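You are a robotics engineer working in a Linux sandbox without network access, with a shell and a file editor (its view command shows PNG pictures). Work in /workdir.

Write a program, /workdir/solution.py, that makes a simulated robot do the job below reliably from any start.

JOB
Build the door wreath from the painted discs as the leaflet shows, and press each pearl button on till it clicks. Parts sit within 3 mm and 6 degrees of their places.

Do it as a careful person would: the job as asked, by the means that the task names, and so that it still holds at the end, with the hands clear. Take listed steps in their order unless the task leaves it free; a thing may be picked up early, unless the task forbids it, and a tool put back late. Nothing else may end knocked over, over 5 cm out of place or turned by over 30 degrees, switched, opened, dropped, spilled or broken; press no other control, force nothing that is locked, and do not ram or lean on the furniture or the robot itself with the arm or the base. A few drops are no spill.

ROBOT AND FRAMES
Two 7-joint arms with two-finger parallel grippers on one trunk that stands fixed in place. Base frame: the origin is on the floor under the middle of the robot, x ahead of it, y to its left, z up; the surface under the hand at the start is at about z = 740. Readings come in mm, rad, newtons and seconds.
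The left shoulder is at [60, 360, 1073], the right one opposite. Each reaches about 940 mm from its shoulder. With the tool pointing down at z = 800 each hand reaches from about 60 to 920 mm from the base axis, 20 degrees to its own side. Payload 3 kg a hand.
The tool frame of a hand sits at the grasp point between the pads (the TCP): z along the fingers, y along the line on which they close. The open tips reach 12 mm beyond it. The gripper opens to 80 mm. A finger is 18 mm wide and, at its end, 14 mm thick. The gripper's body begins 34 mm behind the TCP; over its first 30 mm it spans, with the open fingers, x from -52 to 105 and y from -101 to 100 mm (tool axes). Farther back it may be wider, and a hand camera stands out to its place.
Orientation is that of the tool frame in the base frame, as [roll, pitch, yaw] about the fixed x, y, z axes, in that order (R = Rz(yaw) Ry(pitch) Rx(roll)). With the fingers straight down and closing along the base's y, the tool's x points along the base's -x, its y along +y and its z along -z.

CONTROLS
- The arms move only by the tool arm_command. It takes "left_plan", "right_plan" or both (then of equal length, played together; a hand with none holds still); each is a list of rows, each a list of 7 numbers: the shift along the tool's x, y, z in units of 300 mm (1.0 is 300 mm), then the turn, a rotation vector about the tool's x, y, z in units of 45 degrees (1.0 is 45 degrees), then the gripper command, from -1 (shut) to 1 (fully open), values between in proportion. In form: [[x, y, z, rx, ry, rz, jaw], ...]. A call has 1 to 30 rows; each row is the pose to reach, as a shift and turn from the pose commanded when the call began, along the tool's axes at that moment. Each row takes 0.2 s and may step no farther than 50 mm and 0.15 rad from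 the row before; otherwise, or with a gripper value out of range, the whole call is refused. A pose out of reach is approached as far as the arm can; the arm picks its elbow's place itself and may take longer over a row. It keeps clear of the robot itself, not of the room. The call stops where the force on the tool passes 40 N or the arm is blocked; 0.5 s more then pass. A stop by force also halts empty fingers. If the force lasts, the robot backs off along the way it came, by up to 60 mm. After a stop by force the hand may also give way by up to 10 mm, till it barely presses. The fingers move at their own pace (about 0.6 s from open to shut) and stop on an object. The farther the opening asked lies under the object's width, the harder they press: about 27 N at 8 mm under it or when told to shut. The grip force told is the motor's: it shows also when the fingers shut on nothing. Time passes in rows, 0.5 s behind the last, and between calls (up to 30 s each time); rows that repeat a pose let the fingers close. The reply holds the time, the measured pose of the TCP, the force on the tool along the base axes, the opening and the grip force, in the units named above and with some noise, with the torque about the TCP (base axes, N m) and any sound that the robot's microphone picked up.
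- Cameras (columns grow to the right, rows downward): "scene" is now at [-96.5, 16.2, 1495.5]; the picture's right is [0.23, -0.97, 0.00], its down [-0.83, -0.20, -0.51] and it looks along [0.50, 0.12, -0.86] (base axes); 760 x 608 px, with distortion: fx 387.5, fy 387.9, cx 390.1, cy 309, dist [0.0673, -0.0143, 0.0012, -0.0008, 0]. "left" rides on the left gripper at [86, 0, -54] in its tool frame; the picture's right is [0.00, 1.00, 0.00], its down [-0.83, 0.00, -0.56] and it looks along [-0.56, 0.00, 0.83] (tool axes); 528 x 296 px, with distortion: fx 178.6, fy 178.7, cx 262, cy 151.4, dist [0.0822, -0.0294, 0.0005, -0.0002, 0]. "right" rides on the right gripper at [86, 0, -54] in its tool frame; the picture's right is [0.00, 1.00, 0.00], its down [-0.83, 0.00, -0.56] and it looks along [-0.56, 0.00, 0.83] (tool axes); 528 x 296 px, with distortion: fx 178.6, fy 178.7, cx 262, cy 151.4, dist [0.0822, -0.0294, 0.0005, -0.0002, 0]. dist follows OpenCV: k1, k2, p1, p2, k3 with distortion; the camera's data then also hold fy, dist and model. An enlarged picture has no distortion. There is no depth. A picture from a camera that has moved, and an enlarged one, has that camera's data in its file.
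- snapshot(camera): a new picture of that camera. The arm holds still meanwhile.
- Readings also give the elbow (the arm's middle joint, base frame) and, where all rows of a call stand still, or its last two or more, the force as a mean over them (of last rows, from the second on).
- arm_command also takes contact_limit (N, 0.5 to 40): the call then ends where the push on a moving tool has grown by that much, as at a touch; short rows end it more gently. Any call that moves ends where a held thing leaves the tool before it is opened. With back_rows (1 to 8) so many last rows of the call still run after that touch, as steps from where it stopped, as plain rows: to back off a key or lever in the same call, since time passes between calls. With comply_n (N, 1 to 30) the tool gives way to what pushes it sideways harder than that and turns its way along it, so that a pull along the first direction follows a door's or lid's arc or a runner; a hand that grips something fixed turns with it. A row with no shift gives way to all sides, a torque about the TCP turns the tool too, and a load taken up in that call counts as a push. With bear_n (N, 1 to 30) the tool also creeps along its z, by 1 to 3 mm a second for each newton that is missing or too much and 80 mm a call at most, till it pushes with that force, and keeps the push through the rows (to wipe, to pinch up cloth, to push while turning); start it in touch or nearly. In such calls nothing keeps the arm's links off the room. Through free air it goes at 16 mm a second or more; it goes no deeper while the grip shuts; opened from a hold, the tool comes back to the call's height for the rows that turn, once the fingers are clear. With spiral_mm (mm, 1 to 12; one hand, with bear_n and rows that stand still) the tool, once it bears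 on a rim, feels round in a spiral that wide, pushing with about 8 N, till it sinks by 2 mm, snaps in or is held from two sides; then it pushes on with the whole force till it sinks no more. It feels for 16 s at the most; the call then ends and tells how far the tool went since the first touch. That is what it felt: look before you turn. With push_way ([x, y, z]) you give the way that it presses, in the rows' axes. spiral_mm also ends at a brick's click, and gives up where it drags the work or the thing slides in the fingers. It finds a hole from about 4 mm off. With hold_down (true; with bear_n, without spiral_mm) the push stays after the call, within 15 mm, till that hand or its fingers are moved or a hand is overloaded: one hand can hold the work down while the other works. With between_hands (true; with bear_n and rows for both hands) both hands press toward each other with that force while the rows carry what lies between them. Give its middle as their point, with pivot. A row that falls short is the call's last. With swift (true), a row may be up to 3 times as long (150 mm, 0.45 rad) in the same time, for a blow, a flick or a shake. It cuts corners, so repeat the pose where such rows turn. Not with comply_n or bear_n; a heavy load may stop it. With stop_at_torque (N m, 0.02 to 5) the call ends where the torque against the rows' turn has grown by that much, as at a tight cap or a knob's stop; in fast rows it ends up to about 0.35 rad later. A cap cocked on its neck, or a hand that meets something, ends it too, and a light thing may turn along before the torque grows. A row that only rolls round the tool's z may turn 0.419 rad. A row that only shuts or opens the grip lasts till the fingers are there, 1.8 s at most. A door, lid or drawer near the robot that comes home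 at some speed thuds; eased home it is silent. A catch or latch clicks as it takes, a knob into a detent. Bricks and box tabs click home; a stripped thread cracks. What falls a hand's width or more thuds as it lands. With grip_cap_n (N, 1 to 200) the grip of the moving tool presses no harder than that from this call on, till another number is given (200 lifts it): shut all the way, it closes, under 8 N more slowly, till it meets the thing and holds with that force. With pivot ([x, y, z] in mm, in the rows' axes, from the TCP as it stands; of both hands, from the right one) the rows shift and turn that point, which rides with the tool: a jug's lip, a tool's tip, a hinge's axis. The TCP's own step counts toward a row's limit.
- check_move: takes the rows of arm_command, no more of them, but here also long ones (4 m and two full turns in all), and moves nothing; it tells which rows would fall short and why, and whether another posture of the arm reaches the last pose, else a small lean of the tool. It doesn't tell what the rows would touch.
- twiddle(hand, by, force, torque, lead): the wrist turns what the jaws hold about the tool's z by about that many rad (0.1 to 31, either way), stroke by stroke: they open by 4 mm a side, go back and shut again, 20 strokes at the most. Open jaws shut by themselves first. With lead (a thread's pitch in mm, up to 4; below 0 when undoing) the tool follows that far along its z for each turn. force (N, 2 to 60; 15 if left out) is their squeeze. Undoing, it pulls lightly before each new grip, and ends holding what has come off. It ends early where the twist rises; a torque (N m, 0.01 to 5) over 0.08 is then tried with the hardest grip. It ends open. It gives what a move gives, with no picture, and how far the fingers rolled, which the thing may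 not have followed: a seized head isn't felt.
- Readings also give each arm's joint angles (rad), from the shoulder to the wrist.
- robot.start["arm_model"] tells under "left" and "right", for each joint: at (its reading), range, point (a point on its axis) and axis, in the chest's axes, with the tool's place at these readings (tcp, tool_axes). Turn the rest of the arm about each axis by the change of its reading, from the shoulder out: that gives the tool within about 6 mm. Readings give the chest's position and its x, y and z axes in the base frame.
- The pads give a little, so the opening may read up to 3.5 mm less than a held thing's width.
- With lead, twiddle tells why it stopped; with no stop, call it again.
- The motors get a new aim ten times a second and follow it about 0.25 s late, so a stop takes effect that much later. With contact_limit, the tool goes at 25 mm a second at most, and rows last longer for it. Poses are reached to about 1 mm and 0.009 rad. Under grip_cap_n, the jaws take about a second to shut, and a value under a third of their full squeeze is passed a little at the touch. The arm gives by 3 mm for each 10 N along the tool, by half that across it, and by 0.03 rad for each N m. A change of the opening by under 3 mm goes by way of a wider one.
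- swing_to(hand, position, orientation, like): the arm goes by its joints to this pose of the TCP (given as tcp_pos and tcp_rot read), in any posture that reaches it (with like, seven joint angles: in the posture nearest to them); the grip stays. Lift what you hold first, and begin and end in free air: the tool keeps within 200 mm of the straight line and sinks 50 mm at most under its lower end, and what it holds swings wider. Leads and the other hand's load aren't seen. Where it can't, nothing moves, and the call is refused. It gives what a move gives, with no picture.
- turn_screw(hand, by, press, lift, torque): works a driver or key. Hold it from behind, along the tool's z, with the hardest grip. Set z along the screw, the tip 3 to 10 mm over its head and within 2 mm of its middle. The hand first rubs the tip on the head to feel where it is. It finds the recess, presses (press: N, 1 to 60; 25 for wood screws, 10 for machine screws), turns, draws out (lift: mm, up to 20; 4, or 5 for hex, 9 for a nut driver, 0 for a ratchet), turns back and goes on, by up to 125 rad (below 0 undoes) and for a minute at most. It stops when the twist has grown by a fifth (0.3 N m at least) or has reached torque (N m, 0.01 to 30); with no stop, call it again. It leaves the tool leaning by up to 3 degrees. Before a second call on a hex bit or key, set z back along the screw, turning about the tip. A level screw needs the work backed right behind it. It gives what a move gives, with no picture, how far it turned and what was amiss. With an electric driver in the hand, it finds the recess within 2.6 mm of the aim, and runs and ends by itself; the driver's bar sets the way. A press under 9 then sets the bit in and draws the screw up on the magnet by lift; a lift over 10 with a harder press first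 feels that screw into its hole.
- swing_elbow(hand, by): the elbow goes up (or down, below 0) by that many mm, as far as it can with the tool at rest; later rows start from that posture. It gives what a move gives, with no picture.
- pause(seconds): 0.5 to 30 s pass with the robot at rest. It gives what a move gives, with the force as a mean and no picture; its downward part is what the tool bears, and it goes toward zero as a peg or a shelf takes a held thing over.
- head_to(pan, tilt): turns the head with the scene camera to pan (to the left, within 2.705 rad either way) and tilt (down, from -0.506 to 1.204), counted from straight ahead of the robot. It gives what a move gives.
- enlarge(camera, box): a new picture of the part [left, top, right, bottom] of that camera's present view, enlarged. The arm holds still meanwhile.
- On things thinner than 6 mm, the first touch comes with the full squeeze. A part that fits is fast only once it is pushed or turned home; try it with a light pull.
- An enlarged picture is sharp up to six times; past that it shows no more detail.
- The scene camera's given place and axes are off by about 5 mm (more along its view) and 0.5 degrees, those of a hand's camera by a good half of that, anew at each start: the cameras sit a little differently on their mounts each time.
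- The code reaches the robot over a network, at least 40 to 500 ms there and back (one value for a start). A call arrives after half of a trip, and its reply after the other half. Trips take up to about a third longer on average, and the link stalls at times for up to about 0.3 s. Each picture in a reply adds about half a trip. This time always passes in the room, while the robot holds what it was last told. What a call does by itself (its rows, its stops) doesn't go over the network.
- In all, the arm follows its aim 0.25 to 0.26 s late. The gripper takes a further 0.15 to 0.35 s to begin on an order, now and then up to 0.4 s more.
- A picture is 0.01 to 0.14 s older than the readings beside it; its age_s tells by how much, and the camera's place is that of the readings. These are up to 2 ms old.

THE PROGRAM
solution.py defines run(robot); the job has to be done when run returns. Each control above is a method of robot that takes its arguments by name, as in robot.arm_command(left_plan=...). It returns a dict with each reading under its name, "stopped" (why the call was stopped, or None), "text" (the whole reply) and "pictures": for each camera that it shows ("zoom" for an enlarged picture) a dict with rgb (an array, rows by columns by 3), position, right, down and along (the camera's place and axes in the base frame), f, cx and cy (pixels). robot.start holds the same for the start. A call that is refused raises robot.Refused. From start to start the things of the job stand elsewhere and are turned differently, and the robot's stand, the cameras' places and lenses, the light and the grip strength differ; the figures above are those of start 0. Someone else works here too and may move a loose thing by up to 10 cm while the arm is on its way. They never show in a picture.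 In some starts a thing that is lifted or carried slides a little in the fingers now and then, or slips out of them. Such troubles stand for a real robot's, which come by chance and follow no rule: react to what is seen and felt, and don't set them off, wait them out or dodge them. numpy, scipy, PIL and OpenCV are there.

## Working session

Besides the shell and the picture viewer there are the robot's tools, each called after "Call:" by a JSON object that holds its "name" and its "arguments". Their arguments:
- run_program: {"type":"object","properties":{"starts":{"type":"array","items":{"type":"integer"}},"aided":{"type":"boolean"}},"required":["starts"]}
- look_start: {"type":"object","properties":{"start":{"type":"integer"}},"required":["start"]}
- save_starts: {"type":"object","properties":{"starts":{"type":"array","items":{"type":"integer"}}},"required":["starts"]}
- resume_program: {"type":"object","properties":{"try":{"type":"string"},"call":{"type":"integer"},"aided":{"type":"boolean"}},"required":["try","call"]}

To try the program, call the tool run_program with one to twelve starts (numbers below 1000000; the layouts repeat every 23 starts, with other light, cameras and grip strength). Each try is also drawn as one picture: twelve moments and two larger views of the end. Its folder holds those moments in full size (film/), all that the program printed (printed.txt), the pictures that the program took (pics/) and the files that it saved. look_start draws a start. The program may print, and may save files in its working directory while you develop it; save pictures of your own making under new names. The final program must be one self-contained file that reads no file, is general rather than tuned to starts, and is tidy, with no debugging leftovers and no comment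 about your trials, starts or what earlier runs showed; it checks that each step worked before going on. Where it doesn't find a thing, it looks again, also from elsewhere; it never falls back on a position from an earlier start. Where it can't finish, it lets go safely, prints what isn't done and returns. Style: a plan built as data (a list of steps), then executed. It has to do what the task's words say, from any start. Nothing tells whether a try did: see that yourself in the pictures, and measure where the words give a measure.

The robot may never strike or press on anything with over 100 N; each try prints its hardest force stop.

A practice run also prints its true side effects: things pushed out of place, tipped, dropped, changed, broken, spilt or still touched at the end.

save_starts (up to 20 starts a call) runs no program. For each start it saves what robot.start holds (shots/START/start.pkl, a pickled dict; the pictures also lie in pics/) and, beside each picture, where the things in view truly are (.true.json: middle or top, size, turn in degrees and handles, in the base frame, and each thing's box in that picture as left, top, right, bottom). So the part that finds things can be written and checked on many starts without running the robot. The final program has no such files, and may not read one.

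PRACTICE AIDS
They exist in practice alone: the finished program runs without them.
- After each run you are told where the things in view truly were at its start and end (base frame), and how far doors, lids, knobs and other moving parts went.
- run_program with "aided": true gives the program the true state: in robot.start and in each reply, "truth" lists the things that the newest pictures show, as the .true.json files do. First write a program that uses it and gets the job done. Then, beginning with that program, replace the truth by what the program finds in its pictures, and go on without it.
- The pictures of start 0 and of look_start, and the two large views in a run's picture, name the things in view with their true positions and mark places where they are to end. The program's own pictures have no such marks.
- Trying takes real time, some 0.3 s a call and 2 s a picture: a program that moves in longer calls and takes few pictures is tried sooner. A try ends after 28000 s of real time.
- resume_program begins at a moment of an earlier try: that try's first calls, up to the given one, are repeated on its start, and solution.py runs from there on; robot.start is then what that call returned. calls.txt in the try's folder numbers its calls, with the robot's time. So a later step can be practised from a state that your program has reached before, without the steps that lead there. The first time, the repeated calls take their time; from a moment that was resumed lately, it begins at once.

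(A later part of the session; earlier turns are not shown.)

```bash
cd /workdir && cat src/c_vision.py src/d_world.py
```

```text
# ----------------------------------------------------------------------------------- vision

FIXED, FREE = 0.01, 30.0
ON_TABLE = (FREE, FREE, FIXED, FIXED, FIXED, FREE)  # slack along and about x, y and z
LEVEL = (FREE, FREE, 1.0, FIXED, FIXED, FREE)
ANY_HEIGHT = (FREE, FREE, 8.0, FIXED, FIXED, FREE)
LOOSE = (FREE, FREE, 1.0, 15, 15, FREE)
MOUNT_SLACK = np.array([5, 5, 5, 0.6, 0.6, 0.6])  # of a camera


def gradients(image):
    smooth = cv2.GaussianBlur(image, (0, 0), 0.9)
    return [cv2.Sobel(smooth, cv2.CV_32F, *order, scale=1 / 8) for order in ((1, 0), (0, 1))]


def edge_strength(gx, gy, normals):
    """How much more the colour changes along the normals than across them."""
    nx, ny = normals[..., :1], normals[..., 1:]
    return np.maximum(norm(gx * nx + gy * ny, axis=-1) - 0.7 * norm(gy * nx - gx * ny, axis=-1), 0)


def sample(image, pixels):
    return cv2.remap(image, pixels.astype(np.float32), None, cv2.INTER_LINEAR,
                     borderMode=cv2.BORDER_REPLICATE)


def camera_pose(picture):
    """The camera's pose as the robot gives it: x to the right, y down and z along the view."""
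    left, _, right = np.linalg.svd(np.column_stack([picture[key] for key in ("right", "down", "along")]))
    pose = shift(picture["position"])
    pose[:3, :3] = left @ right
    return pose


class View:
    """An enlarged picture, and the camera that took it."""

    def __init__(self, picture, source):
        self.rgb = picture["rgb"].astype(np.float32)
        self.focal, self.centre = picture["f"], np.array([picture["cx"], picture["cy"]])
        self.size = np.array(self.rgb.shape[1::-1])
        self.given = camera_pose(picture)
        self.source, self.tool, self.opening = source, source.pose, source.opening
        self.gradients = gradients(self.rgb)
        self.edge_maps = {}

    @property
    def camera(self):
        return self.given @ self.source.mount

    @property
    def eye(self):
        return spot(self.camera)

    def local(self, points):
        camera = self.camera
        return (points - spot(camera)) @ camera[:3, :3]

    def project(self, points):
        local = self.local(points)
        return local[..., :2] / np.maximum(local[..., 2:], 1) * self.focal + self.centre

    def pixel_size(self, points):
        return self.local(points)[..., 2] / self.focal

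    def shows(self, points):
        """Which points are in the picture and not behind a finger."""
        pixels = self.project(points)
        shown = ((pixels > 2) & (pixels < self.size - 3)).all(-1)
        if self.tool is not None:
            eye = placed(inv(self.tool), self.eye[None])[0]
            rays = (points - self.eye) @ self.tool[:3, :3] + 1e-9
            for box, side in product(FINGER_BOXES, (1, -1)):
                corners = (box + Y * self.opening / 2) * [1, side, 1]
                a, b = (corners[0] - eye) / rays, (corners[1] - eye) / rays
                enter, leave = np.minimum(a, b).max(-1), np.maximum(a, b).min(-1)
                shown &= (enter > leave) | (enter > 1)
        return shown

    def colours(self, points):
        return sample(self.rgb, self.project(points)[None])[0]

    def nearest_edges(self, points, normals, reach):
        """For each point, the distance along its normal to the best edge in reach, and its weight."""
        size = self.pixel_size(points)
        pixels = max(reach / size.mean(), 1.6)
        steps = np.linspace(-pixels, pixels, 2 * int(min(pixels * 1.4 + 1, 30)) + 1)
        probes = self.project(points)[:, None] + steps[:, None] * normals[:, None]
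        strength = edge_strength(*[sample(g, probes) for g in self.gradients], normals[:, None])
        before, here, after = strength[:, :-2], strength[:, 1:-1], strength[:, 2:]
        peaks = here * ((here >= before) & (here > after))
        best = np.arange(len(points)), (peaks * np.exp(-(steps[1:-1] / pixels) ** 2)).argmax(1)
        bend = np.minimum(before[best] - 2 * here[best] + after[best], -1e-6)
        nudge = np.clip((before[best] - after[best]) / bend / 2, -1, 1) * (steps[1] - steps[0])
        return (steps[1:-1][best[1]] + nudge) * size, peaks[best] / (peaks[best] + 2.5)

    def edge_map(self, zoom):
        """Closeness to an edge of each of eight directions, in the picture shrunk by the zoom."""
        if zoom not in self.edge_maps:
            gx, gy = gradients(cv2.resize(self.rgb, None, fx=zoom, fy=zoom, interpolation=cv2.INTER_AREA))
            maps = []
            for normal in polar(1, np.arange(8) * 22.5)[:, :2].astype(np.float32):
                strength = edge_strength(gx, gy, normal)
                strength = np.maximum(strength - cv2.GaussianBlur(strength, (0, 0), 2.5), 0)
                closeness = cv2.dilate(strength / (strength + 3), np.ones((3, 3)))
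                maps.append(cv2.GaussianBlur(closeness, (0, 0), 0.8))
            self.edge_maps[zoom] = np.array(maps)
        return self.edge_maps[zoom]

    def match(self, shape, pose, offsets, zoom):
        """How well the shape's edges fall on the picture's, for each offset from the pose."""
        points, normals = shape.edges(self, pose)
        stride = len(points) // 80 + 1
        points, normals = points[::stride], normals[::stride]
        maps = self.edge_map(zoom)
        pixels = ((self.project(points + offsets[:, None]) + 0.5) * zoom).astype(int)
        columns, rows = np.clip(pixels, 0, np.array(maps.shape[:0:-1]) - 1).transpose(2, 0, 1)
        directions = np.round(heading(normals) / 22.5).astype(int) % 8
        return maps[directions, rows, columns].sum(1) / (len(points) + 4)


def agreement(shape, pose, views, tolerance=0.3):
    """The share, from 0 to 1, of the shape's edges that the views bear out."""
    total, count = 0.0, 4
    for view in views:
        points, normals = shape.edges(view, pose)
        if len(points):
            slack = max(tolerance, 0.8 * view.pixel_size(points).mean())
            gaps, weights = view.nearest_edges(points, normals, 2.5 * slack)
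            total, count = total + weights @ np.exp(-0.5 * (gaps / slack) ** 2), count + len(points)
    return total / count


def refine(shape, pose, views, reaches, slack, axes=np.eye(3), calibrate=None):
    """The pose moved until the shape's edges lie on those of the views.

    Slack is how far the pose may be off along and about the axes. With calibrate, that camera's
    mount is adjusted too.
    """
    scale = np.array([1, 1, 1, *np.radians([1, 1, 1])] * 2)
    stiffness = np.diag(1 / np.r_[slack, MOUNT_SLACK] ** 2)
    middle = shape.solids[0].mean(0) if len(shape.solids) == 1 else np.zeros(3)
    moved = np.zeros(12)
    for reach in reaches:
        pivot = placed(pose, middle[None])[0]
        rows = [np.zeros((0, 14))]
        for view in views:
            points, normals = shape.edges(view, pose)
            if len(points):
                local = view.local(points)
                pull = np.c_[normals, -dot(normals, local[:, :2]) / local[:, 2]]
                outer = pull @ view.camera[:3, :3].T
                mount = -np.c_[pull, np.cross(local, pull)] * (calibrate is not None)
                rows.append(np.c_[outer @ axes, np.cross(points - pivot, outer) @ axes, mount,
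                                  np.transpose(view.nearest_edges(points, normals, reach))])
        rows = np.vstack(rows)
        jacobian, gaps, step = rows[:, :12] * scale, rows[:, 12], np.zeros(12)
        for _ in range(5):
            weights = 4 * rows[:, 13] / (1 + ((gaps - jacobian @ step) * 2.5 / reach) ** 2) ** 2
            weighted = jacobian.T * weights
            step = np.linalg.solve(weighted @ jacobian + stiffness, weighted @ gaps - stiffness @ moved)
        moved += step
        pose = shift(pivot + axes @ step[:3]) @ turn(axes @ step[3:6], 1) @ shift(-pivot) @ pose
        if calibrate:
            calibrate.mount = calibrate.mount @ shift(step[6:9]) @ turn(step[9:], 1)
    return pose


def locate(shape, views, guesses, radius, step, slack, axes=np.eye(3), keep=4):
    """The best-fitting pose and its agreement, searched round the guesses along two of the axes."""
    marks = np.arange(-(radius // step), radius // step + 1) * step
    offsets = grid(marks, marks) @ axes.T
    zooms = [min(1, round(2 * view.pixel_size(spot(guesses[0])) / step, 2)) for view in views]
    scores = np.array([sum(view.match(shape, guess, offsets, zoom) for view, zoom in zip(views, zooms))
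                       for guess in guesses])
    reaches = [max(step * factor, 0.6) for factor in (2.5, 2, 1.5, 1, 0.7, 0.5)]
    poses = [refine(shape, shift(offsets[scores[k].argmax()]) @ guesses[k], views, reaches, slack, axes)
             for k in np.argsort(-scores.max(1))[:keep]]
    fits = [agreement(shape, pose, views, 0.3 * step) for pose in poses]
    return poses[np.argmax(fits)], max(fits)


class Camera:
    """A camera that may sit a little off its given place; the mount is that difference."""
    pose = opening = None  # of the gripper that it rides on

    def __init__(self, robot, name):
        picture = robot.start["pictures"][name]
        self.robot, self.name = robot, name
        self.frame = np.array(picture["rgb"].shape[1::-1])
        self.focal, self.centre = picture["f"], np.array([picture["cx"], picture["cy"]])
        self.distortion = picture["dist"][:2]
        self.placement = camera_pose(picture)
        self.mount = np.eye(4)
        self.cast = np.zeros(2)

    def enlarge(self, corner, size):
        box = np.round(np.r_[corner, corner + size]).astype(int).tolist()
        return View(self.robot.enlarge(camera=self.name, box=box)["pictures"]["zoom"], self)

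    def photograph(self, point, span):
        """An enlarged picture that covers the span round the point."""
        local = placed(inv(self.placement @ self.mount), point[None])[0]
        ray = local[:2] / local[2]
        bulge = 1 + np.dot(self.distortion, min(ray @ ray, 2) ** np.array([1, 2]))
        share = np.clip(self.focal * span * norm(local) / local[2] ** 2 / self.frame[1], 1 / 6, 1)
        size = self.frame * share
        return self.enlarge(np.clip(self.centre + self.focal * bulge * ray - size / 2, 0, self.frame - size), size)


class Head(Camera):
    """The scene camera."""

    def __init__(self, robot):
        super().__init__(robot, "scene")

    def align(self, seen, true):
        """Trim the mount so that the camera's lines of sight to the seen points meet the true ones."""
        inward = inv(self.placement @ self.mount)
        rows, gaps = [np.diag(1 / MOUNT_SLACK)], [np.zeros(6)]
        for ray, point in zip(unit(placed(inward, seen)), placed(inward, true)):
            rows.append(np.cross(ray, np.r_[np.eye(3), np.radians(np.cross(np.eye(3), point))]).T)
            gaps.append(np.cross(ray, point))
        change = np.linalg.lstsq(np.vstack(rows), np.concatenate(gaps), rcond=None)[0]
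        self.mount = self.mount @ shift(change[:3]) @ turn(change[3:], 1)

    def face(self, point):
        """Turn toward the point and take a whole picture."""
        sight = point - spot(self.placement)
        dip = np.arctan2(-sight[2], norm(sight[:2]))
        self.robot.head_to(pan=float(np.radians(heading(sight))), tilt=float(np.clip(dip, 0, 1.2)))
        view = self.enlarge(np.zeros(2), self.frame)
        self.placement = view.given
        return view


# ------------------------------------------------------------------------------------ world


def prism(centre, top, half=(0, 0), radius=0.0, yaw=0.0, slope=(0, 0)):
    """An obstacle: a rounded rectangle, raised from below to a top that may slope."""
    return np.array([*centre[:2], top, *half, radius, yaw, *slope], float)


def block(pose, centre, top, half=(0, 0), radius=0.0, slope=(0, 0)):
    """A prism given in the frame of an upright pose."""
    x, y, z = placed(pose, np.array([[*centre[:2], top]], float))[0]
    return prism((x, y), z, half, radius, heading(pose[:3, 0]), slope)


def prism_gaps(solid, points):
    """How far points lie beside a prism, and how far above it."""
    x, y, top, half_x, half_y, radius, yaw, slope_x, slope_y = solid
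    cos, sin = polar(1, yaw)[:2]
    dx, dy = points[..., 0] - x, points[..., 1] - y
    u, v = dx * cos + dy * sin, dy * cos - dx * sin
    out_u, out_v = abs(u) - half_x, abs(v) - half_y
    beside = (np.hypot(np.maximum(out_u, 0), np.maximum(out_v, 0))
              + np.minimum(np.maximum(out_u, out_v), 0) - radius)
    above = (points[..., 2] - top - slope_x * u - slope_y * v) / norm([1, slope_x, slope_y])
    return beside, above


def distance(solids, points, limit):
    """The distance from each point to the nearest prism, up to the limit; negative inside one."""
    points, shape = points.reshape(-1, 3), points.shape[:-1]
    nearest = np.full(len(points), float(limit))
    low, high = points.min(0, initial=np.inf), points.max(0, initial=-np.inf)
    for solid in solids:
        extent = norm(solid[3:5]) + solid[5]
        ceiling = solid[2] + extent * norm(solid[7:]) + limit
        if low[2] > ceiling or norm(solid[:2] - np.clip(solid[:2], low[:2], high[:2])) > extent + limit:
            continue
        near = np.flatnonzero((points[:, 2] < ceiling) & (abs(points[:, 1] - solid[1]) < extent + limit))
        beside, above = prism_gaps(solid, points[near])
        gaps = np.hypot(np.maximum(beside, 0), np.maximum(above, 0)) + np.minimum(np.maximum(beside, above), 0)
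        nearest[near] = np.minimum(nearest[near], gaps)
    return nearest.reshape(shape)


@dataclass(eq=False)
class Part:
    kind: Kind
    pose: np.ndarray
    fit: float = 0.0
    measured: bool = False  # from close by

    @property
    def middle(self):
        return spot(self.pose) + self.pose[:3, 2] * self.kind.height / 2

    def prisms(self):
        kind, axis = self.kind, self.pose[:3, 2]
        lean, level = norm(axis[:2]), abs(axis[2])
        top = self.middle[2] + level * kind.height / 2 + lean * kind.radius
        solids = [prism(self.middle, top, (lean * kind.height / 2, (1 - level) * kind.radius),
                        level * kind.radius, heading(axis))]
        if kind.span:
            slope = -axis[:2] * np.sign(axis[2]) / max(level, 0.3)
            solids.append(prism(spot(self.pose), self.pose[2, 3] + kind.deck, radius=kind.span, slope=slope))
        return solids


class Wreath:
    """The ring and the parts stacked on its pegs."""

    def __init__(self, pose):
        self.pose = pose
        self.stacks = {peg: [] for peg in PEGS}

    def level(self, peg, layers=None):
        """The height of the face that bears the next part, or the part after so many layers."""
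        base = POST_SHOULDER if peg.square else RING_TOP
        return base + sum(kind.height for kind in self.stacks[peg][:layers])

    def seat(self, peg, layers=None):
        return self.pose @ shift(peg.offset + Z * self.level(peg, layers))

    def tip(self, peg):
        return placed(self.pose, (peg.offset + Z * peg.top)[None])[0]

    def mounted(self):
        """Each mounted part's kind and its offset from the ring's origin."""
        return [(kind, peg.offset + Z * self.level(peg, layer))
                for peg, stack in self.stacks.items() for layer, kind in enumerate(stack)]

    def covers(self):
        covers = [(*peg.offset[:2], 4, 0, peg.top) for peg in PEGS]
        covers += [(*peg.offset[:2], 7, 0, POST_SHOULDER) for peg in POSTS]
        for kind, (x, y, z) in self.mounted():
            covers += [(x, y, kind.radius, z, z + kind.height - 3 * kind.clicks),
                       (x, y, kind.span, z, z + 1)]
        return np.array(covers)

    def peg_shape(self, peg):
        return Shape(0.6, peg.solids(self.level(peg)), covers=self.covers())

    def shape(self):
        solids = [solid for peg in PEGS for solid in peg.solids(min(self.level(peg), peg.top - 2))]
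        lines = [circle(RING_INNER, RING_TOP), circle(7, RING_TOP, HANGER),
                 circle(18, RING_TOP, HANGER, -105, 105),
                 *[circle(RING_OUTER, RING_TOP, (0, 0), *arc) for arc in ((8, 176), (184, 296), (304, 352))],
                 *[circle(14, RING_TOP, post.offset[:2], post.bearing - 120, post.bearing + 120) for post in POSTS]]
        for kind, offset in self.mounted():
            solids += [solid + offset for solid in kind.shape.solids]
            lines += [line + offset for line in kind.shape.upper]
        return Shape(4, solids, lines, covers=self.covers())

    def prisms(self):
        width = (RING_OUTER - RING_INNER) / 2
        solids = [block(self.pose, centre, RING_TOP, radius=width + 0.5)
                  for centre in polar(RING_INNER + width, np.arange(0, 360, 10))]
        solids.append(block(self.pose, HANGER, RING_TOP, radius=18))
        solids += [block(self.pose, post.offset, RING_TOP, radius=14) for post in POSTS]
        solids += [block(self.pose, peg.offset, peg.top, radius=7 if peg.square else 4.5) for peg in PEGS]
        return solids + [solid for kind, offset in self.mounted()
                         for solid in Part(kind, self.pose @ shift(offset)).prisms()]


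class World:
    """What is known about the bench and the things on it."""

    def __init__(self):
        self.table = self.leaflet = None
        self.boards = []
        self.wreath = Wreath(None)
        self.parts = []
        self.doubt = 20.0  # how far the fixtures may be from where they were seen

    def loose(self, kind):
        return [part for part in self.parts if part.kind is kind]

    def missing(self, kind):
        """How many parts of the kind are neither mounted nor known to lie somewhere."""
        return kind.count - len(self.loose(kind)) - sum(stack.count(kind) for stack in self.wreath.stacks.values())

    def edge_gap(self, points):
        """How far the points are inside the table's front and side edges."""
        local = (points - spot(self.table)) @ self.table[:3, :3]
        return np.minimum(local[..., 0] - TABLE_FRONT, TABLE_HALF - abs(local[..., 1]))

    def floors(self):
        """The flat things on which a part can stand."""
        return [block(self.table, (0, 0), 0, (3000, 3000)),
                *[block(board, (0, 0), BOARD_TOP, BOARD_HALF, 0.8) for board in self.boards]]

    def pins(self):
        return [block(board, (x, side * y), BOARD_TOP + 8, radius=4)
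                for board, side in zip(self.boards, (1, -1)) for x, y in BOARD_PINS]

    def surroundings(self):
        """The wall, the things on the next bench, the leaflet and the robot's shoulders."""
        depth = LEAFLET_TOP / LEAFLET_SLOPE / 2
        return [block(self.table, (0, TABLE_HALF + 305), 2000, (2000, 300), self.doubt),
                block(self.table, (300, -TABLE_HALF - 350), 100, (350, 300)),
                block(self.table, (400, -TABLE_HALF - 600), 300, (350, 300)),
                block(self.leaflet, (depth, 0), LEAFLET_TOP / 2 + 2 * self.doubt, (depth, LEAFLET_HALF),
                      self.doubt, (LEAFLET_SLOPE, 0)),
                block(self.leaflet, (2 * depth + 20, 0), LEAFLET_TOP + self.doubt, (25, LEAFLET_HALF), self.doubt),
                prism((60, 360), 1150, radius=100), prism((60, -360), 1150, radius=100)]

    def things(self, but=None):
        """The wreath and the loose parts, but for one."""
        return self.wreath.prisms() + [solid for part in self.parts if part is not but for solid in part.prisms()]

    def obstacles(self, but=None):
        return self.surroundings() + self.pins() + self.things(but)

    def solids(self, but=None):
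        return self.floors() + self.obstacles(but)

    def bases(self, but=None):
        """The faces of the wreath and of the loose parts that are wide enough for a part to lie on."""
        return [solid for solid in self.things(but) if solid[5] > 20]

    def surfaces(self, but=None):
        """The solids on which a part can rest, highest first."""
        return sorted(self.floors() + self.bases(but), key=lambda solid: -solid[2])

    def levels(self, point, eye, but=None):
        """The heights of the surfaces on which a part may rest that is seen from the eye at the point."""
        levels = []
        for solid in self.surfaces(but):
            beside = prism_gaps(solid, sighted(point, eye, solid[2] + 8))[0]
            if beside < 20 and not any(abs(solid[2] - level) < 2 for level in levels):
                levels.append(solid[2])
            if beside < -25:
                break
        return levels

    def bears(self, part, level, but=None):
        """Whether the part could lie flat at the level: on a surface there, and clear of the higher ones."""
        girth = 0.7 * part.kind.span or min(part.kind.radius, part.kind.height / 2) - 4
        for solid in self.surfaces(but):
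            overhangs = solid[2] > level + 20 and not part.kind.span
            if not overhangs and prism_gaps(solid, part.middle)[0] < (girth if solid[2] > level + 2 else 3):
                return abs(solid[2] - level) <= 2
        return False

    def hidden(self, point, eye, on_top=False):
        """Whether something known covers the point, as seen from the eye. On top, it may lie on a surface."""
        heights = TABLE_HEIGHT + np.r_[np.arange(260, 79, -10), np.arange(76, 12, -3), BOARD_TOP + 0.7]
        line = sighted(point, eye, heights[heights < eye[2]])
        if on_top:
            line = line[np.cumsum(distance(self.surfaces(), line - 3 * Z, 5) < 0) == 0]
        return distance(self.surroundings() + self.things(), line, 5).min(initial=5) < 0.5
```

```bash
cd /workdir && cat src/f_finding.py src/g_survey.py
```

```text
# ---------------------------------------------------------------------------------- finding


def flat_leans(kind):
    """The leans and their bearings in which a part can rest on a flat surface."""
    if kind.span:
        return [(0, 0)]
    lying = [(90, bearing) for bearing in range(0, 180 if kind.reversible else 360, 12)]
    return [(0, 0)] + lying + ([] if kind.reversible else [(180, 0)])


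def propped_leans(kind):
    """The leans and their bearings in which a part may be propped up by something."""
    if kind.span:
        return list(product((14, 32) if kind.keyed else (7, 18, 30), range(0, 360, 60)))
    return list(product((20, 40, 65) if kind.reversible else (20, 40, 65, 115, 140), range(0, 360, 30)))


def resting_poses(kind, leans, point, eye, level):
    """The poses of a part that is seen from the eye at the point and rests on a surface at the level."""
    leans, bearings, yaws = np.array([(*lean, yaw) for lean in leans
                                      for yaw in (range(0, 360, 12) if kind.keyed else [0])]).T
    turns = turn(polar(1, bearings + 90), leans) @ turn(Z, yaws) @ shift(-Z * kind.height / 2)
    return shift(sighted(point, eye, level - kind.lowest(turns))) @ turns


def locate_part(kind, views, guesses, radius, slack):
    """The best pose of a part and its fit. A pearl's ends look much alike, so its hole counts extra."""
    step, options = 2 if kind.span else 1, []
    hole_shows = (dot(guesses[:, :3, 2], views[-1].eye - spot(guesses)) < 0) & (kind is PEARL)
    for group in filter(len, (guesses[hole_shows], guesses[~hole_shows])):
        pose, fit = locate(kind.shape, views, group, radius, step, slack, keep=5)
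        hole = max(agreement(PEARL_HOLE, pose, [view]) for view in views) if kind is PEARL else 0
        options.append((pose, fit + 0.6 * max(hole - 0.5, 0)))
    return max(options, key=lambda option: option[1])


def hues(rgb):
    """Redness and blueness: the logarithms of red and of blue over green."""
    return np.log((rgb[..., 0] + 8) / (rgb[..., 1] + 8)), np.log((rgb[..., 2] + 8) / (rgb[..., 1] + 8))


PETAL_HUES = {RED: (0.9, -0.14), PINK: (0.31, 0.12), VIOLET: (0.22, 0.38),
              WHITE: (-0.01, -0.04), BLUE: (-0.33, 0.21), YELLOW: (0.1, -0.62)}


def petal_misfit(kind, hue):
    """How far a hue is from that of a disc's petals, which may look paler or stronger."""
    wanted = np.array(PETAL_HUES[kind])
    return norm(hue - wanted * np.clip(hue @ wanted / (wanted @ wanted), 0.7, 1.3))


def coloured(kind, red, blue):
    """Whether hues suit the paint of a small part."""
    return {SHORT: (red > 0.12) & (red < 0.55) & (blue < -0.08) & (blue > -0.5),
            TALL: (red < -0.18) & (blue < -0.12),
            PEARL: (abs(red) < 0.2) & (blue > -0.35) & (blue < 0.12),
            BOW: (red > 0.55) & (blue > -0.2) & (blue < 0.25),
            BUTTERFLY: (red > 0.25) & (blue < -0.55)}[kind]


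class Overhead:
    """A view redrawn as seen from straight above, on a grid of cells just over the table."""

    def __init__(self, view, centre, half, cell, slant=55):
        self.view, self.cell = view, cell
        xs, ys = (np.arange(-h, h, cell) + c for c, h in zip(centre, half))
        self.points = np.stack(np.broadcast_arrays(xs[:, None], ys, TABLE_HEIGHT + 13), -1)
        self.rgb = sample(cv2.GaussianBlur(view.rgb, (0, 0), 0.6), view.project(self.points))
        self.seen = view.shows(self.points) & (angle_between(view.eye - self.points, Z) < slant)
        self.red, self.blue = hues(self.rgb)
        grey = self.seen & (abs(self.red) < 0.2) & (abs(self.blue) < 0.2) & (self.rgb[..., 1] > 70)
        if grey.any():
            view.source.cast = np.array([np.median(self.red[grey]) + 0.03, np.median(self.blue[grey])])
        self.red, self.blue = self.red - view.source.cast[0], self.blue - view.source.cast[1]
        self.light = np.log(self.rgb.max(-1) + 8)

    def mean(self, image, inner, outer):
        """The image's mean over a ring round each cell."""
        marks = np.arange(-(outer // self.cell), outer // self.cell + 1) * self.cell
        radii = np.hypot(marks[:, None], marks)
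        ring = ((radii >= inner) & (radii <= outer)).astype(np.float32)
        return cv2.filter2D(image.astype(np.float32), -1, ring / ring.sum())

    def peaks(self, response, least, apart, most=12):
        """The places where a response is strongest."""
        response = np.where(self.seen, response, 0).astype(np.float32)
        found = []
        while response.max() > least and len(found) < most:
            cell = np.unravel_index(response.argmax(), response.shape)
            found.append(self.points[cell])
            cv2.circle(response, (int(cell[1]), int(cell[0])), int(apart / self.cell), 0, -1)
        return found

    def rings(self):
        green = coloured(TALL, self.red, self.blue) & self.seen
        return self.peaks(self.mean(green, RING_INNER + 5, RING_OUTER - 5) - self.mean(green, 0, RING_INNER - 15)
                          - self.mean(green, RING_OUTER + 10, RING_OUTER + 25), 0.3, 200)

    def discs(self):
        """Places that have a disc's black rim round them."""
        rim = self.mean(self.light, 53, 59)
        return self.peaks(np.minimum(self.mean(self.light, 20, 45), self.mean(self.light, 63, 70)) - rim, 0.3, 70)

    def blobs(self, kind):
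        """Places with a patch of the kind's colour and size."""
        if kind is PEARL:
            pale = np.log(self.rgb[..., 2] + 8)
            soft, step = self.mean(pale, 0, 3), 13 / self.cell
            around = [np.roll(soft, np.round(offset[:2]).astype(int), (0, 1))
                      for offset in polar(step, np.arange(0, 360, 30))]
            rise = self.mean(pale, 0, 5) - np.sort(around, axis=0)[-3]
            return self.peaks(rise * (self.mean(coloured(kind, self.red, self.blue), 0, 5) > 0.6), 0.04, 15)
        paint = coloured(kind, self.red, self.blue) & self.seen
        if kind.span:
            return self.peaks(self.mean(paint, 0, 38) - self.mean(paint, 48, 56), 0.06, 70)
        if kind is SHORT:
            paint &= self.light < self.mean(self.light, 16, 35) - 0.15
        return self.peaks(self.mean(paint, 0, 11) - 0.7 * self.mean(paint, 22, 28), 0.3, 20)

    def outlines(self, kind, bases):
        """Places on or by the bases that have the colour and the outline of a small part."""
        edges = np.hypot(*gradients(self.light)) > 0.015
        suits = (self.mean(coloured(kind, self.red, self.blue), 0, 6) > 0.6) & (self.mean(edges, 7, 14) > 0.2)
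        suits &= self.seen & (distance(bases, self.points, 30) < 30)
        cells, response = np.argwhere(suits), np.zeros(suits.shape)
        patches = cells // 60 @ [100, 1]
        zoom = min(1, round(self.view.pixel_size(self.points.mean((0, 1))), 2))
        for patch in np.unique(patches):
            rows, columns = cells[patches == patch].T
            points = self.points[rows, columns]
            poses = resting_poses(kind, flat_leans(kind), points.mean(0), self.view.eye, TABLE_HEIGHT + 5)
            response[rows, columns] = np.max([self.view.match(kind.shape, pose, points - points.mean(0), zoom)
                                              for pose in poses], axis=0)
        return self.peaks(response, 0.3, 15, most=30)


SURE_FIT, GOOD_FIT, FAIR_FIT, POOR_FIT = 0.6, 0.55, 0.47, 0.42
SEAT_GAP = 2.5
TILES = grid([70], (400, 0, -400))  # of the scene camera's pictures, on the table
STATIONS = grid((-90, 170), (450, 150, -150, -450))  # where the hands look for hidden parts


class Surveyor:
    """Finds the things on the bench and keeps the world up to date."""

    def __init__(self, robot, world):
        self.world = world
        self.head = Head(robot)
        self.hands = [Hand(robot, name, world) for name in ("left", "right")]
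        self.calibrated = False
        self.mirages = []  # places where a close look showed no part
        self.losses = []  # places where a part went missing

    def use(self, hand):
        """The hand, with the other one out of its way."""
        for other in self.hands:
            if other is not hand:
                other.park()
        return hand

    def nearest_hand(self, point):
        return min(self.hands, key=lambda hand: norm(hand.shoulder - point))

    def survey(self):
        """Find the fixtures and the loose parts afresh. What is not in plain view is searched for."""
        world = self.world
        if world.table is None:
            self.find_bench()
        if not self.calibrated:
            self.calibrate()
        known = [part.middle for part in world.parts]
        self.scan_from_above(KINDS)
        self.losses += [point for point in known if all(norm(part.middle - point) > 15 for part in world.parts)]
        ring, eyes = spot(world.wreath.pose), []
        looks = [(point, 15) for point in (*self.losses[:3], ring)] + 3 * [(ring, 45)]
        for point, slant in looks + [(point, 15) for point in placed(world.table, STATIONS)]:
            if self.all_found():
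                return self.losses.clear()
            hand = self.use(self.nearest_hand(point))
            goals = hand.vantages(point, 280, slant, aim=(22, 0), unlike=eyes * (slant > 15))[:12]
            if len(goals):
                hand.travel(goals)
                self.scan([hand.photograph(point, 380)], [point], KINDS)
                eyes.append(spot(hand.placement))
        if not self.all_found():
            self.mirages.clear()

    def all_found(self):
        """Whether every part is accounted for. Those that were seen only faintly get a close look."""
        for part in [part for part in self.world.parts if part.fit < GOOD_FIT]:
            self.measure(self.use(self.nearest_hand(part.middle)), part)
        return not any(self.world.missing(kind) for kind in KINDS)

    def find_bench(self):
        """Look about for the ring, and take the table and the leaflet from there."""
        for hand in self.hands:
            hand.withdraw()
        for target in polar(550, np.array([15, -30, 60, -75]), TABLE_HEIGHT):
            if self.find_ring(self.head.face(target), target):
                ring = spot(self.world.wreath.pose)
                self.world.table = self.fixture(TABLE, self.head.face(ring), shift(ring))
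                self.world.leaflet = self.world.table @ shift(X * LEAFLET_AHEAD)
                self.world.boards = list(self.world.table @ shift(BOARD_PLACES))
                return
        raise Setback("the ring is not to be seen")

    def find_ring(self, view, centre):
        """Whether the ring is found, wherever it lies in the view. Its size tells how far off the camera is."""
        wreath = self.world.wreath
        places = Overhead(view, centre, (450, 750), 4, 75).rings()[:3]
        if wreath.pose is not None:
            places.insert(0, spot(wreath.pose))
        for place in places:
            near = self.head.photograph(place, 520)
            thirds = shift((*place[:2], TABLE_HEIGHT)) @ turn(Z, np.arange(0, 360, 4).reshape(3, -1))
            pose, fit = max((locate(wreath.shape(), [near], guesses, 120 if wreath.mounted() else 32, 4,
                                    ON_TABLE if self.calibrated else ANY_HEIGHT, keep=2) for guesses in thirds),
                            key=lambda option: option[1])
            if fit > GOOD_FIT:
                error = shift(sighted(spot(pose), near.eye, TABLE_HEIGHT) - spot(pose))
                self.head.mount = inv(near.given) @ error @ near.camera
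                wreath.pose = error @ pose
                return True
        return False

    @staticmethod
    def fixture(shape, view, usual, known=None):
        """The pose of a fixture near its usual place; where the view shows too little of it, the known one."""
        pose, fit = locate(shape, [view], usual @ turn(Z, np.arange(-12, 13, 2)), 130, 4, ON_TABLE)
        if fit < 0.33 and known is None:
            raise Setback("the table does not look as expected")
        return known if fit < 0.33 else pose

    def scan_from_above(self, kinds):
        """Find the fixtures, and parts of the kinds, with the scene camera."""
        world, head = self.world, self.head
        whole = self.find_wreath()
        world.table = self.fixture(TABLE, whole, world.table, world.table)
        world.leaflet = self.fixture(LEAFLET, whole, world.table @ shift(X * LEAFLET_AHEAD), world.leaflet)
        centres = placed(world.table, TILES)
        tiles = [head.photograph(centre, 600) for centre in centres]
        world.boards = [self.fixture(BOARD, tile, world.table @ shift(place), board)
                        for tile, place, board in zip(tiles[::2], BOARD_PLACES, world.boards)]
        world.parts = []
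        ring = spot(world.wreath.pose)
        self.scan([head.photograph(ring, 340), *tiles], [ring, *centres], kinds)
        return tiles

    def calibrate(self):
        """Calibrate each hand's camera on a disc, and the scene camera on both of these discs."""
        self.head.mount = np.eye(4)
        tiles = self.scan_from_above(DISCS)
        discs, seen = [], []
        for hand in self.hands:
            handy = np.array([520, 0.75 * hand.shoulder[1] + 0.6 * self.world.table[1, 3], TABLE_HEIGHT])
            choices = [part for part in self.world.parts if part not in discs]
            if not choices:
                raise Setback("too few discs are to be seen")
            discs.append(min(choices, key=lambda part: norm(part.middle - handy) + 20 * tilt(part.pose)
                             + 300 * self.doubted(part.middle)))
            seen.append(discs[-1].middle)
            try:
                self.use(hand).calibrate(discs[-1])
            except Setback:
                self.mirages.append(seen[-1])
                raise
        self.head.align(np.array(seen), np.array([part.middle for part in discs]))
        both = Shape(2.5, [placed(part.pose, solid) for part in discs for solid in part.kind.shape.solids])
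        refine(both, np.eye(4), tiles, (4, 3, 2, 1, 1), [FIXED] * 6, calibrate=self.head)
        if min(agreement(part.kind.shape, part.pose, tiles, 1) for part in discs) < GOOD_FIT:
            raise Setback("the cameras disagree about the discs")
        self.calibrated, self.world.doubt, self.mirages = True, 3.0, []

    def doubted(self, point):
        return sum(norm((point - mirage)[:2]) < 15 for mirage in self.mirages)

    def scan(self, views, centres, kinds):
        """Add the parts of the kinds that the views show: on the floors, and else on top of other things."""
        overheads = [Overhead(view, centre, (300, 300), 1.5, 70 if view.tool is None else 60)
                     for view, centre in zip(views, centres)]
        for on_top, overhead in product((False, True), overheads):
            self.add_discs(overhead, on_top)
            for kind in (BOW, BUTTERFLY, TALL, SHORT, PEARL):
                if kind in kinds and not self.surely_found(kind):
                    self.add_parts(kind, overhead, on_top)

    def surely_found(self, kind):
        return not self.world.missing(kind) and all(part.fit > SURE_FIT for part in self.world.loose(kind))

    def add_discs(self, overhead, on_top):
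        """Add the missing discs, which are told apart by the colour of their petals."""
        wanted = [kind for kind in DISCS if self.world.missing(kind)]
        if wanted:
            found = list(self.sightings(wanted[0], overhead.view, overhead.discs(), on_top))
            misfits = [[petal_misfit(kind, self.petal_hue(part, near)) for kind in wanted] for part, near in found]
            for row, column in zip(*linear_sum_assignment(np.reshape(misfits, (-1, len(wanted))))):
                if misfits[row][column] < 0.2:
                    self.world.parts.append(Part(wanted[column], found[row][0].pose, found[row][0].fit))

    def add_parts(self, kind, overhead, on_top):
        """Add parts of the kind; of too many, those that fit best are kept."""
        world = self.world
        hints = overhead.outlines(kind, world.bases()) if on_top and not kind.span else overhead.blobs(kind)
        for part, _ in self.sightings(kind, overhead.view, hints, on_top):
            world.parts.append(part)
            if world.missing(kind) < 0:
                world.parts.remove(min(world.loose(kind), key=lambda other: other.fit))
            if self.surely_found(kind):
                return

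    def sightings(self, kind, view, hints, on_top):
        """The new parts of the kind at the hinted places, each with its enlarged picture."""
        world = self.world
        fresh = (point for point in hints if world.edge_gap(point) > -10 and not world.hidden(point, view.eye, on_top))
        for point in islice(fresh, 4 if on_top else None):
            near = view.source.photograph(point, 2.4 * kind.extent + 30)
            part = self.examine(kind, [near], point, 8 + kind.span / 4)
            known = any(norm((part.middle - other.middle)[:2]) < 14 for other in world.loose(kind))
            known |= on_top and world.hidden(part.middle, view.eye, on_top)
            if not known and part.fit > FAIR_FIT + 0.15 * self.doubted(part.middle):
                yield part, near

    @staticmethod
    def petal_hue(part, view):
        """The hue of a disc's petals, from the sectors that show their dark rim."""
        petals, rim = (np.array([view.colours(placed(part.pose, circle(radius, 1))) for radius in radii])
                       for radii in (range(22, 46, 3), (56, 57, 58)))
        contrast = petals.max(-1).mean(0) / (rim.max(-1).mean(0) + 8)
        shown = contrast >= min(1.4, np.median(contrast[contrast >= np.median(contrast)]))
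        return np.median(hues(petals[:, shown].reshape(-1, 3)), axis=1) - view.source.cast

    def examine(self, kind, views, point, radius, but=None):
        """The part of the kind that best explains the views near the point."""
        world, eye = self.world, views[-1].eye
        levels, options = world.levels(point, eye, but), []
        for level in levels:
            guesses = resting_poses(kind, flat_leans(kind), point, eye, level)
            pose, fit = locate_part(kind, views, guesses, radius, LEVEL)
            drop = kind.lowest(pose) - level
            pose = refine(kind.shape, shift(-Z * drop) @ pose, views, (2.5, 1.5, 1, 0.7), ON_TABLE)
            odd = abs(drop) > 2.5 or not world.bears(Part(kind, pose), level, but)
            options.append((fit - 0.12 * odd, Part(kind, pose, fit)))
        guesses = np.concatenate([resting_poses(kind, propped_leans(kind), point, eye, level) for level in levels])
        pose, fit = locate_part(kind, views, guesses, radius, LOOSE)
        options.append((fit - (0.07 if kind.span or views[-1].tool is not None else 0.13), Part(kind, pose, fit)))
        part = max(options, key=lambda option: option[0])[1]
        if kind.reversible and tilt(part.pose) > 90:
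            part.pose = part.pose @ shift(Z * kind.height) @ turn(X, 180)
        return part

    def measure(self, hand, part):
        """Look at a part from close by, until two looks agree on how it lies. False if it is not there."""
        kind, seen, views, eyes = part.kind, part.middle, [], []
        for _ in range(4):
            view = hand.look(part.middle, 2.2 * kind.extent + 35, unlike=eyes, but=part)
            eyes.append(view.eye)
            found = self.examine(kind, views[-1:] + [view], part.middle, 14, but=part)
            if kind in DISCS and min(DISCS, key=lambda disc: petal_misfit(disc, self.petal_hue(found, view))) is not kind:
                found.fit = 0
            if found.fit > POOR_FIT:
                as_before = max(tilt(found.pose), tilt(part.pose)) < 1 and norm(found.middle - part.middle) < 3
                part.pose, part.fit = found.pose, found.fit
                if found.fit > GOOD_FIT and (views or as_before):
                    part.measured = True
                    return True
                views.append(view)
            elif views:
                views.clear()
            elif len(eyes) > 1:
                break
        self.world.parts.remove(part)
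        self.mirages.append(seen)
        return False

    @staticmethod
    def confirm(hand, part):
        """Check, from just over a part, that it is still there, and trim its place."""
        view = hand.photograph(part.middle, 2.2 * part.kind.extent + 20)
        slack = (FREE, FREE, 0.05, FIXED, FIXED, FREE if part.kind.keyed else FIXED)
        pose, fit = locate(part.kind.shape, [view], [part.pose], 4, 1, slack)
        if fit < POOR_FIT:
            raise Setback(f"the {part.kind.name} has moved")
        part.pose = pose

    @staticmethod
    def check_grip(hand):
        """See how the held part really sits between the fingers."""
        part, kind = hand.held, hand.held.kind
        view = hand.photograph(placed(hand.pose, part.middle[None])[0], 1.3 * kind.extent + 30)
        closing = hand.pose[:3, 1]
        down = unit(closing * closing[2] - Z)
        axes, spin = np.column_stack([np.cross(down, closing), down, closing]), FREE if kind.keyed else 0.5
        slid = shift(np.outer((0, 2, 4, 7), down)) @ hand.pose @ part.pose
        pose, fit = locate(kind.shape, [view], slid, 0, 1, (0.35, 3, 0.3, 0.5, spin, 1.5), axes)
        swung = shift(part.middle) @ turn(Y, np.array([0, -5, 5, -10, 10, -20, 20, -35, 35])) @ shift(-part.middle)
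        other, other_fit = locate(kind.shape, [view], hand.pose @ swung @ part.pose, 8, 1, (1, 1, 0.3, 0.5, spin, 5), axes)
        if max(fit, other_fit) < POOR_FIT:
            raise Setback(f"the {kind.name} sits badly in the fingers")
        part.pose = inv(hand.pose) @ (other if other_fit > fit + 0.08 else pose)

    def check_peg(self, hand, peg):
        """Measure the peg with the camera of the hand that is about to use it; whether it is there."""
        wreath = self.world.wreath
        if peg.square:
            self.track_wreath(hand)
        view = hand.photograph((wreath.tip(peg) + spot(wreath.seat(peg))) / 2, 60)
        slack = (FREE, FREE, FIXED, FIXED, FIXED, FIXED)
        pose, fit = locate(wreath.peg_shape(peg), [view], [wreath.pose], 6, 0.7, slack)
        if fit > POOR_FIT:
            wreath.pose = pose
        return fit > POOR_FIT

    def seat_gap(self, hand, kind, peg):
        """How far over the peg's seat a part of the kind sits, or None; a doubt needs a second look."""
        wreath, eyes, gaps = self.world.wreath, [], []
        for _ in range(3):
            if eyes or norm(spot(hand.pose) - wreath.tip(peg)) > 80:
                hand.travel(hand.vantages(wreath.tip(peg), 140, 35, unlike=eyes)[:12])
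            self.track_wreath(hand)
            seat = wreath.seat(peg)
            view = hand.photograph(spot(seat) + Z * kind.height / 2, 2.2 * kind.extent + 35)
            eyes.append(view.eye)
            slack = (0.5, 0.5, FREE, 1, 1, FREE if kind.keyed else FIXED)
            pose, fit = locate(kind.shape, [view], shift(np.outer((0, 2, 4, 7, 11), Z)) @ seat, 1, 1, slack)
            offset = spot(pose) - spot(seat)
            if fit > POOR_FIT and norm(offset[:2]) < 2.5 and turn_between(seat, pose) < 5:
                gaps.append(offset[2])
                if abs(gaps[-1]) < SEAT_GAP or len(gaps) > 1:
                    return gaps[-1]
        return None

    def track_wreath(self, hand):
        """Follow small shifts and turns of the wreath, in a wide picture from where the hand is."""
        wreath = self.world.wreath
        view = hand.enlarge(np.zeros(2), hand.frame)
        guesses = wreath.pose @ turn(Z, np.arange(-4, 5))
        pose, fit = locate(wreath.shape(), [view], guesses, 9, 1.5, ON_TABLE, keep=3)
        if fit > POOR_FIT:
            wreath.pose = pose

    def find_wreath(self):
        """Look for the wreath with the scene camera, with both hands out of the way."""
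        self.use(None)
        whole = self.head.enlarge(np.zeros(2), self.head.frame)
        if not self.find_ring(whole, spot(self.world.table)):
            raise Setback("the ring is not to be seen")
        return whole
```

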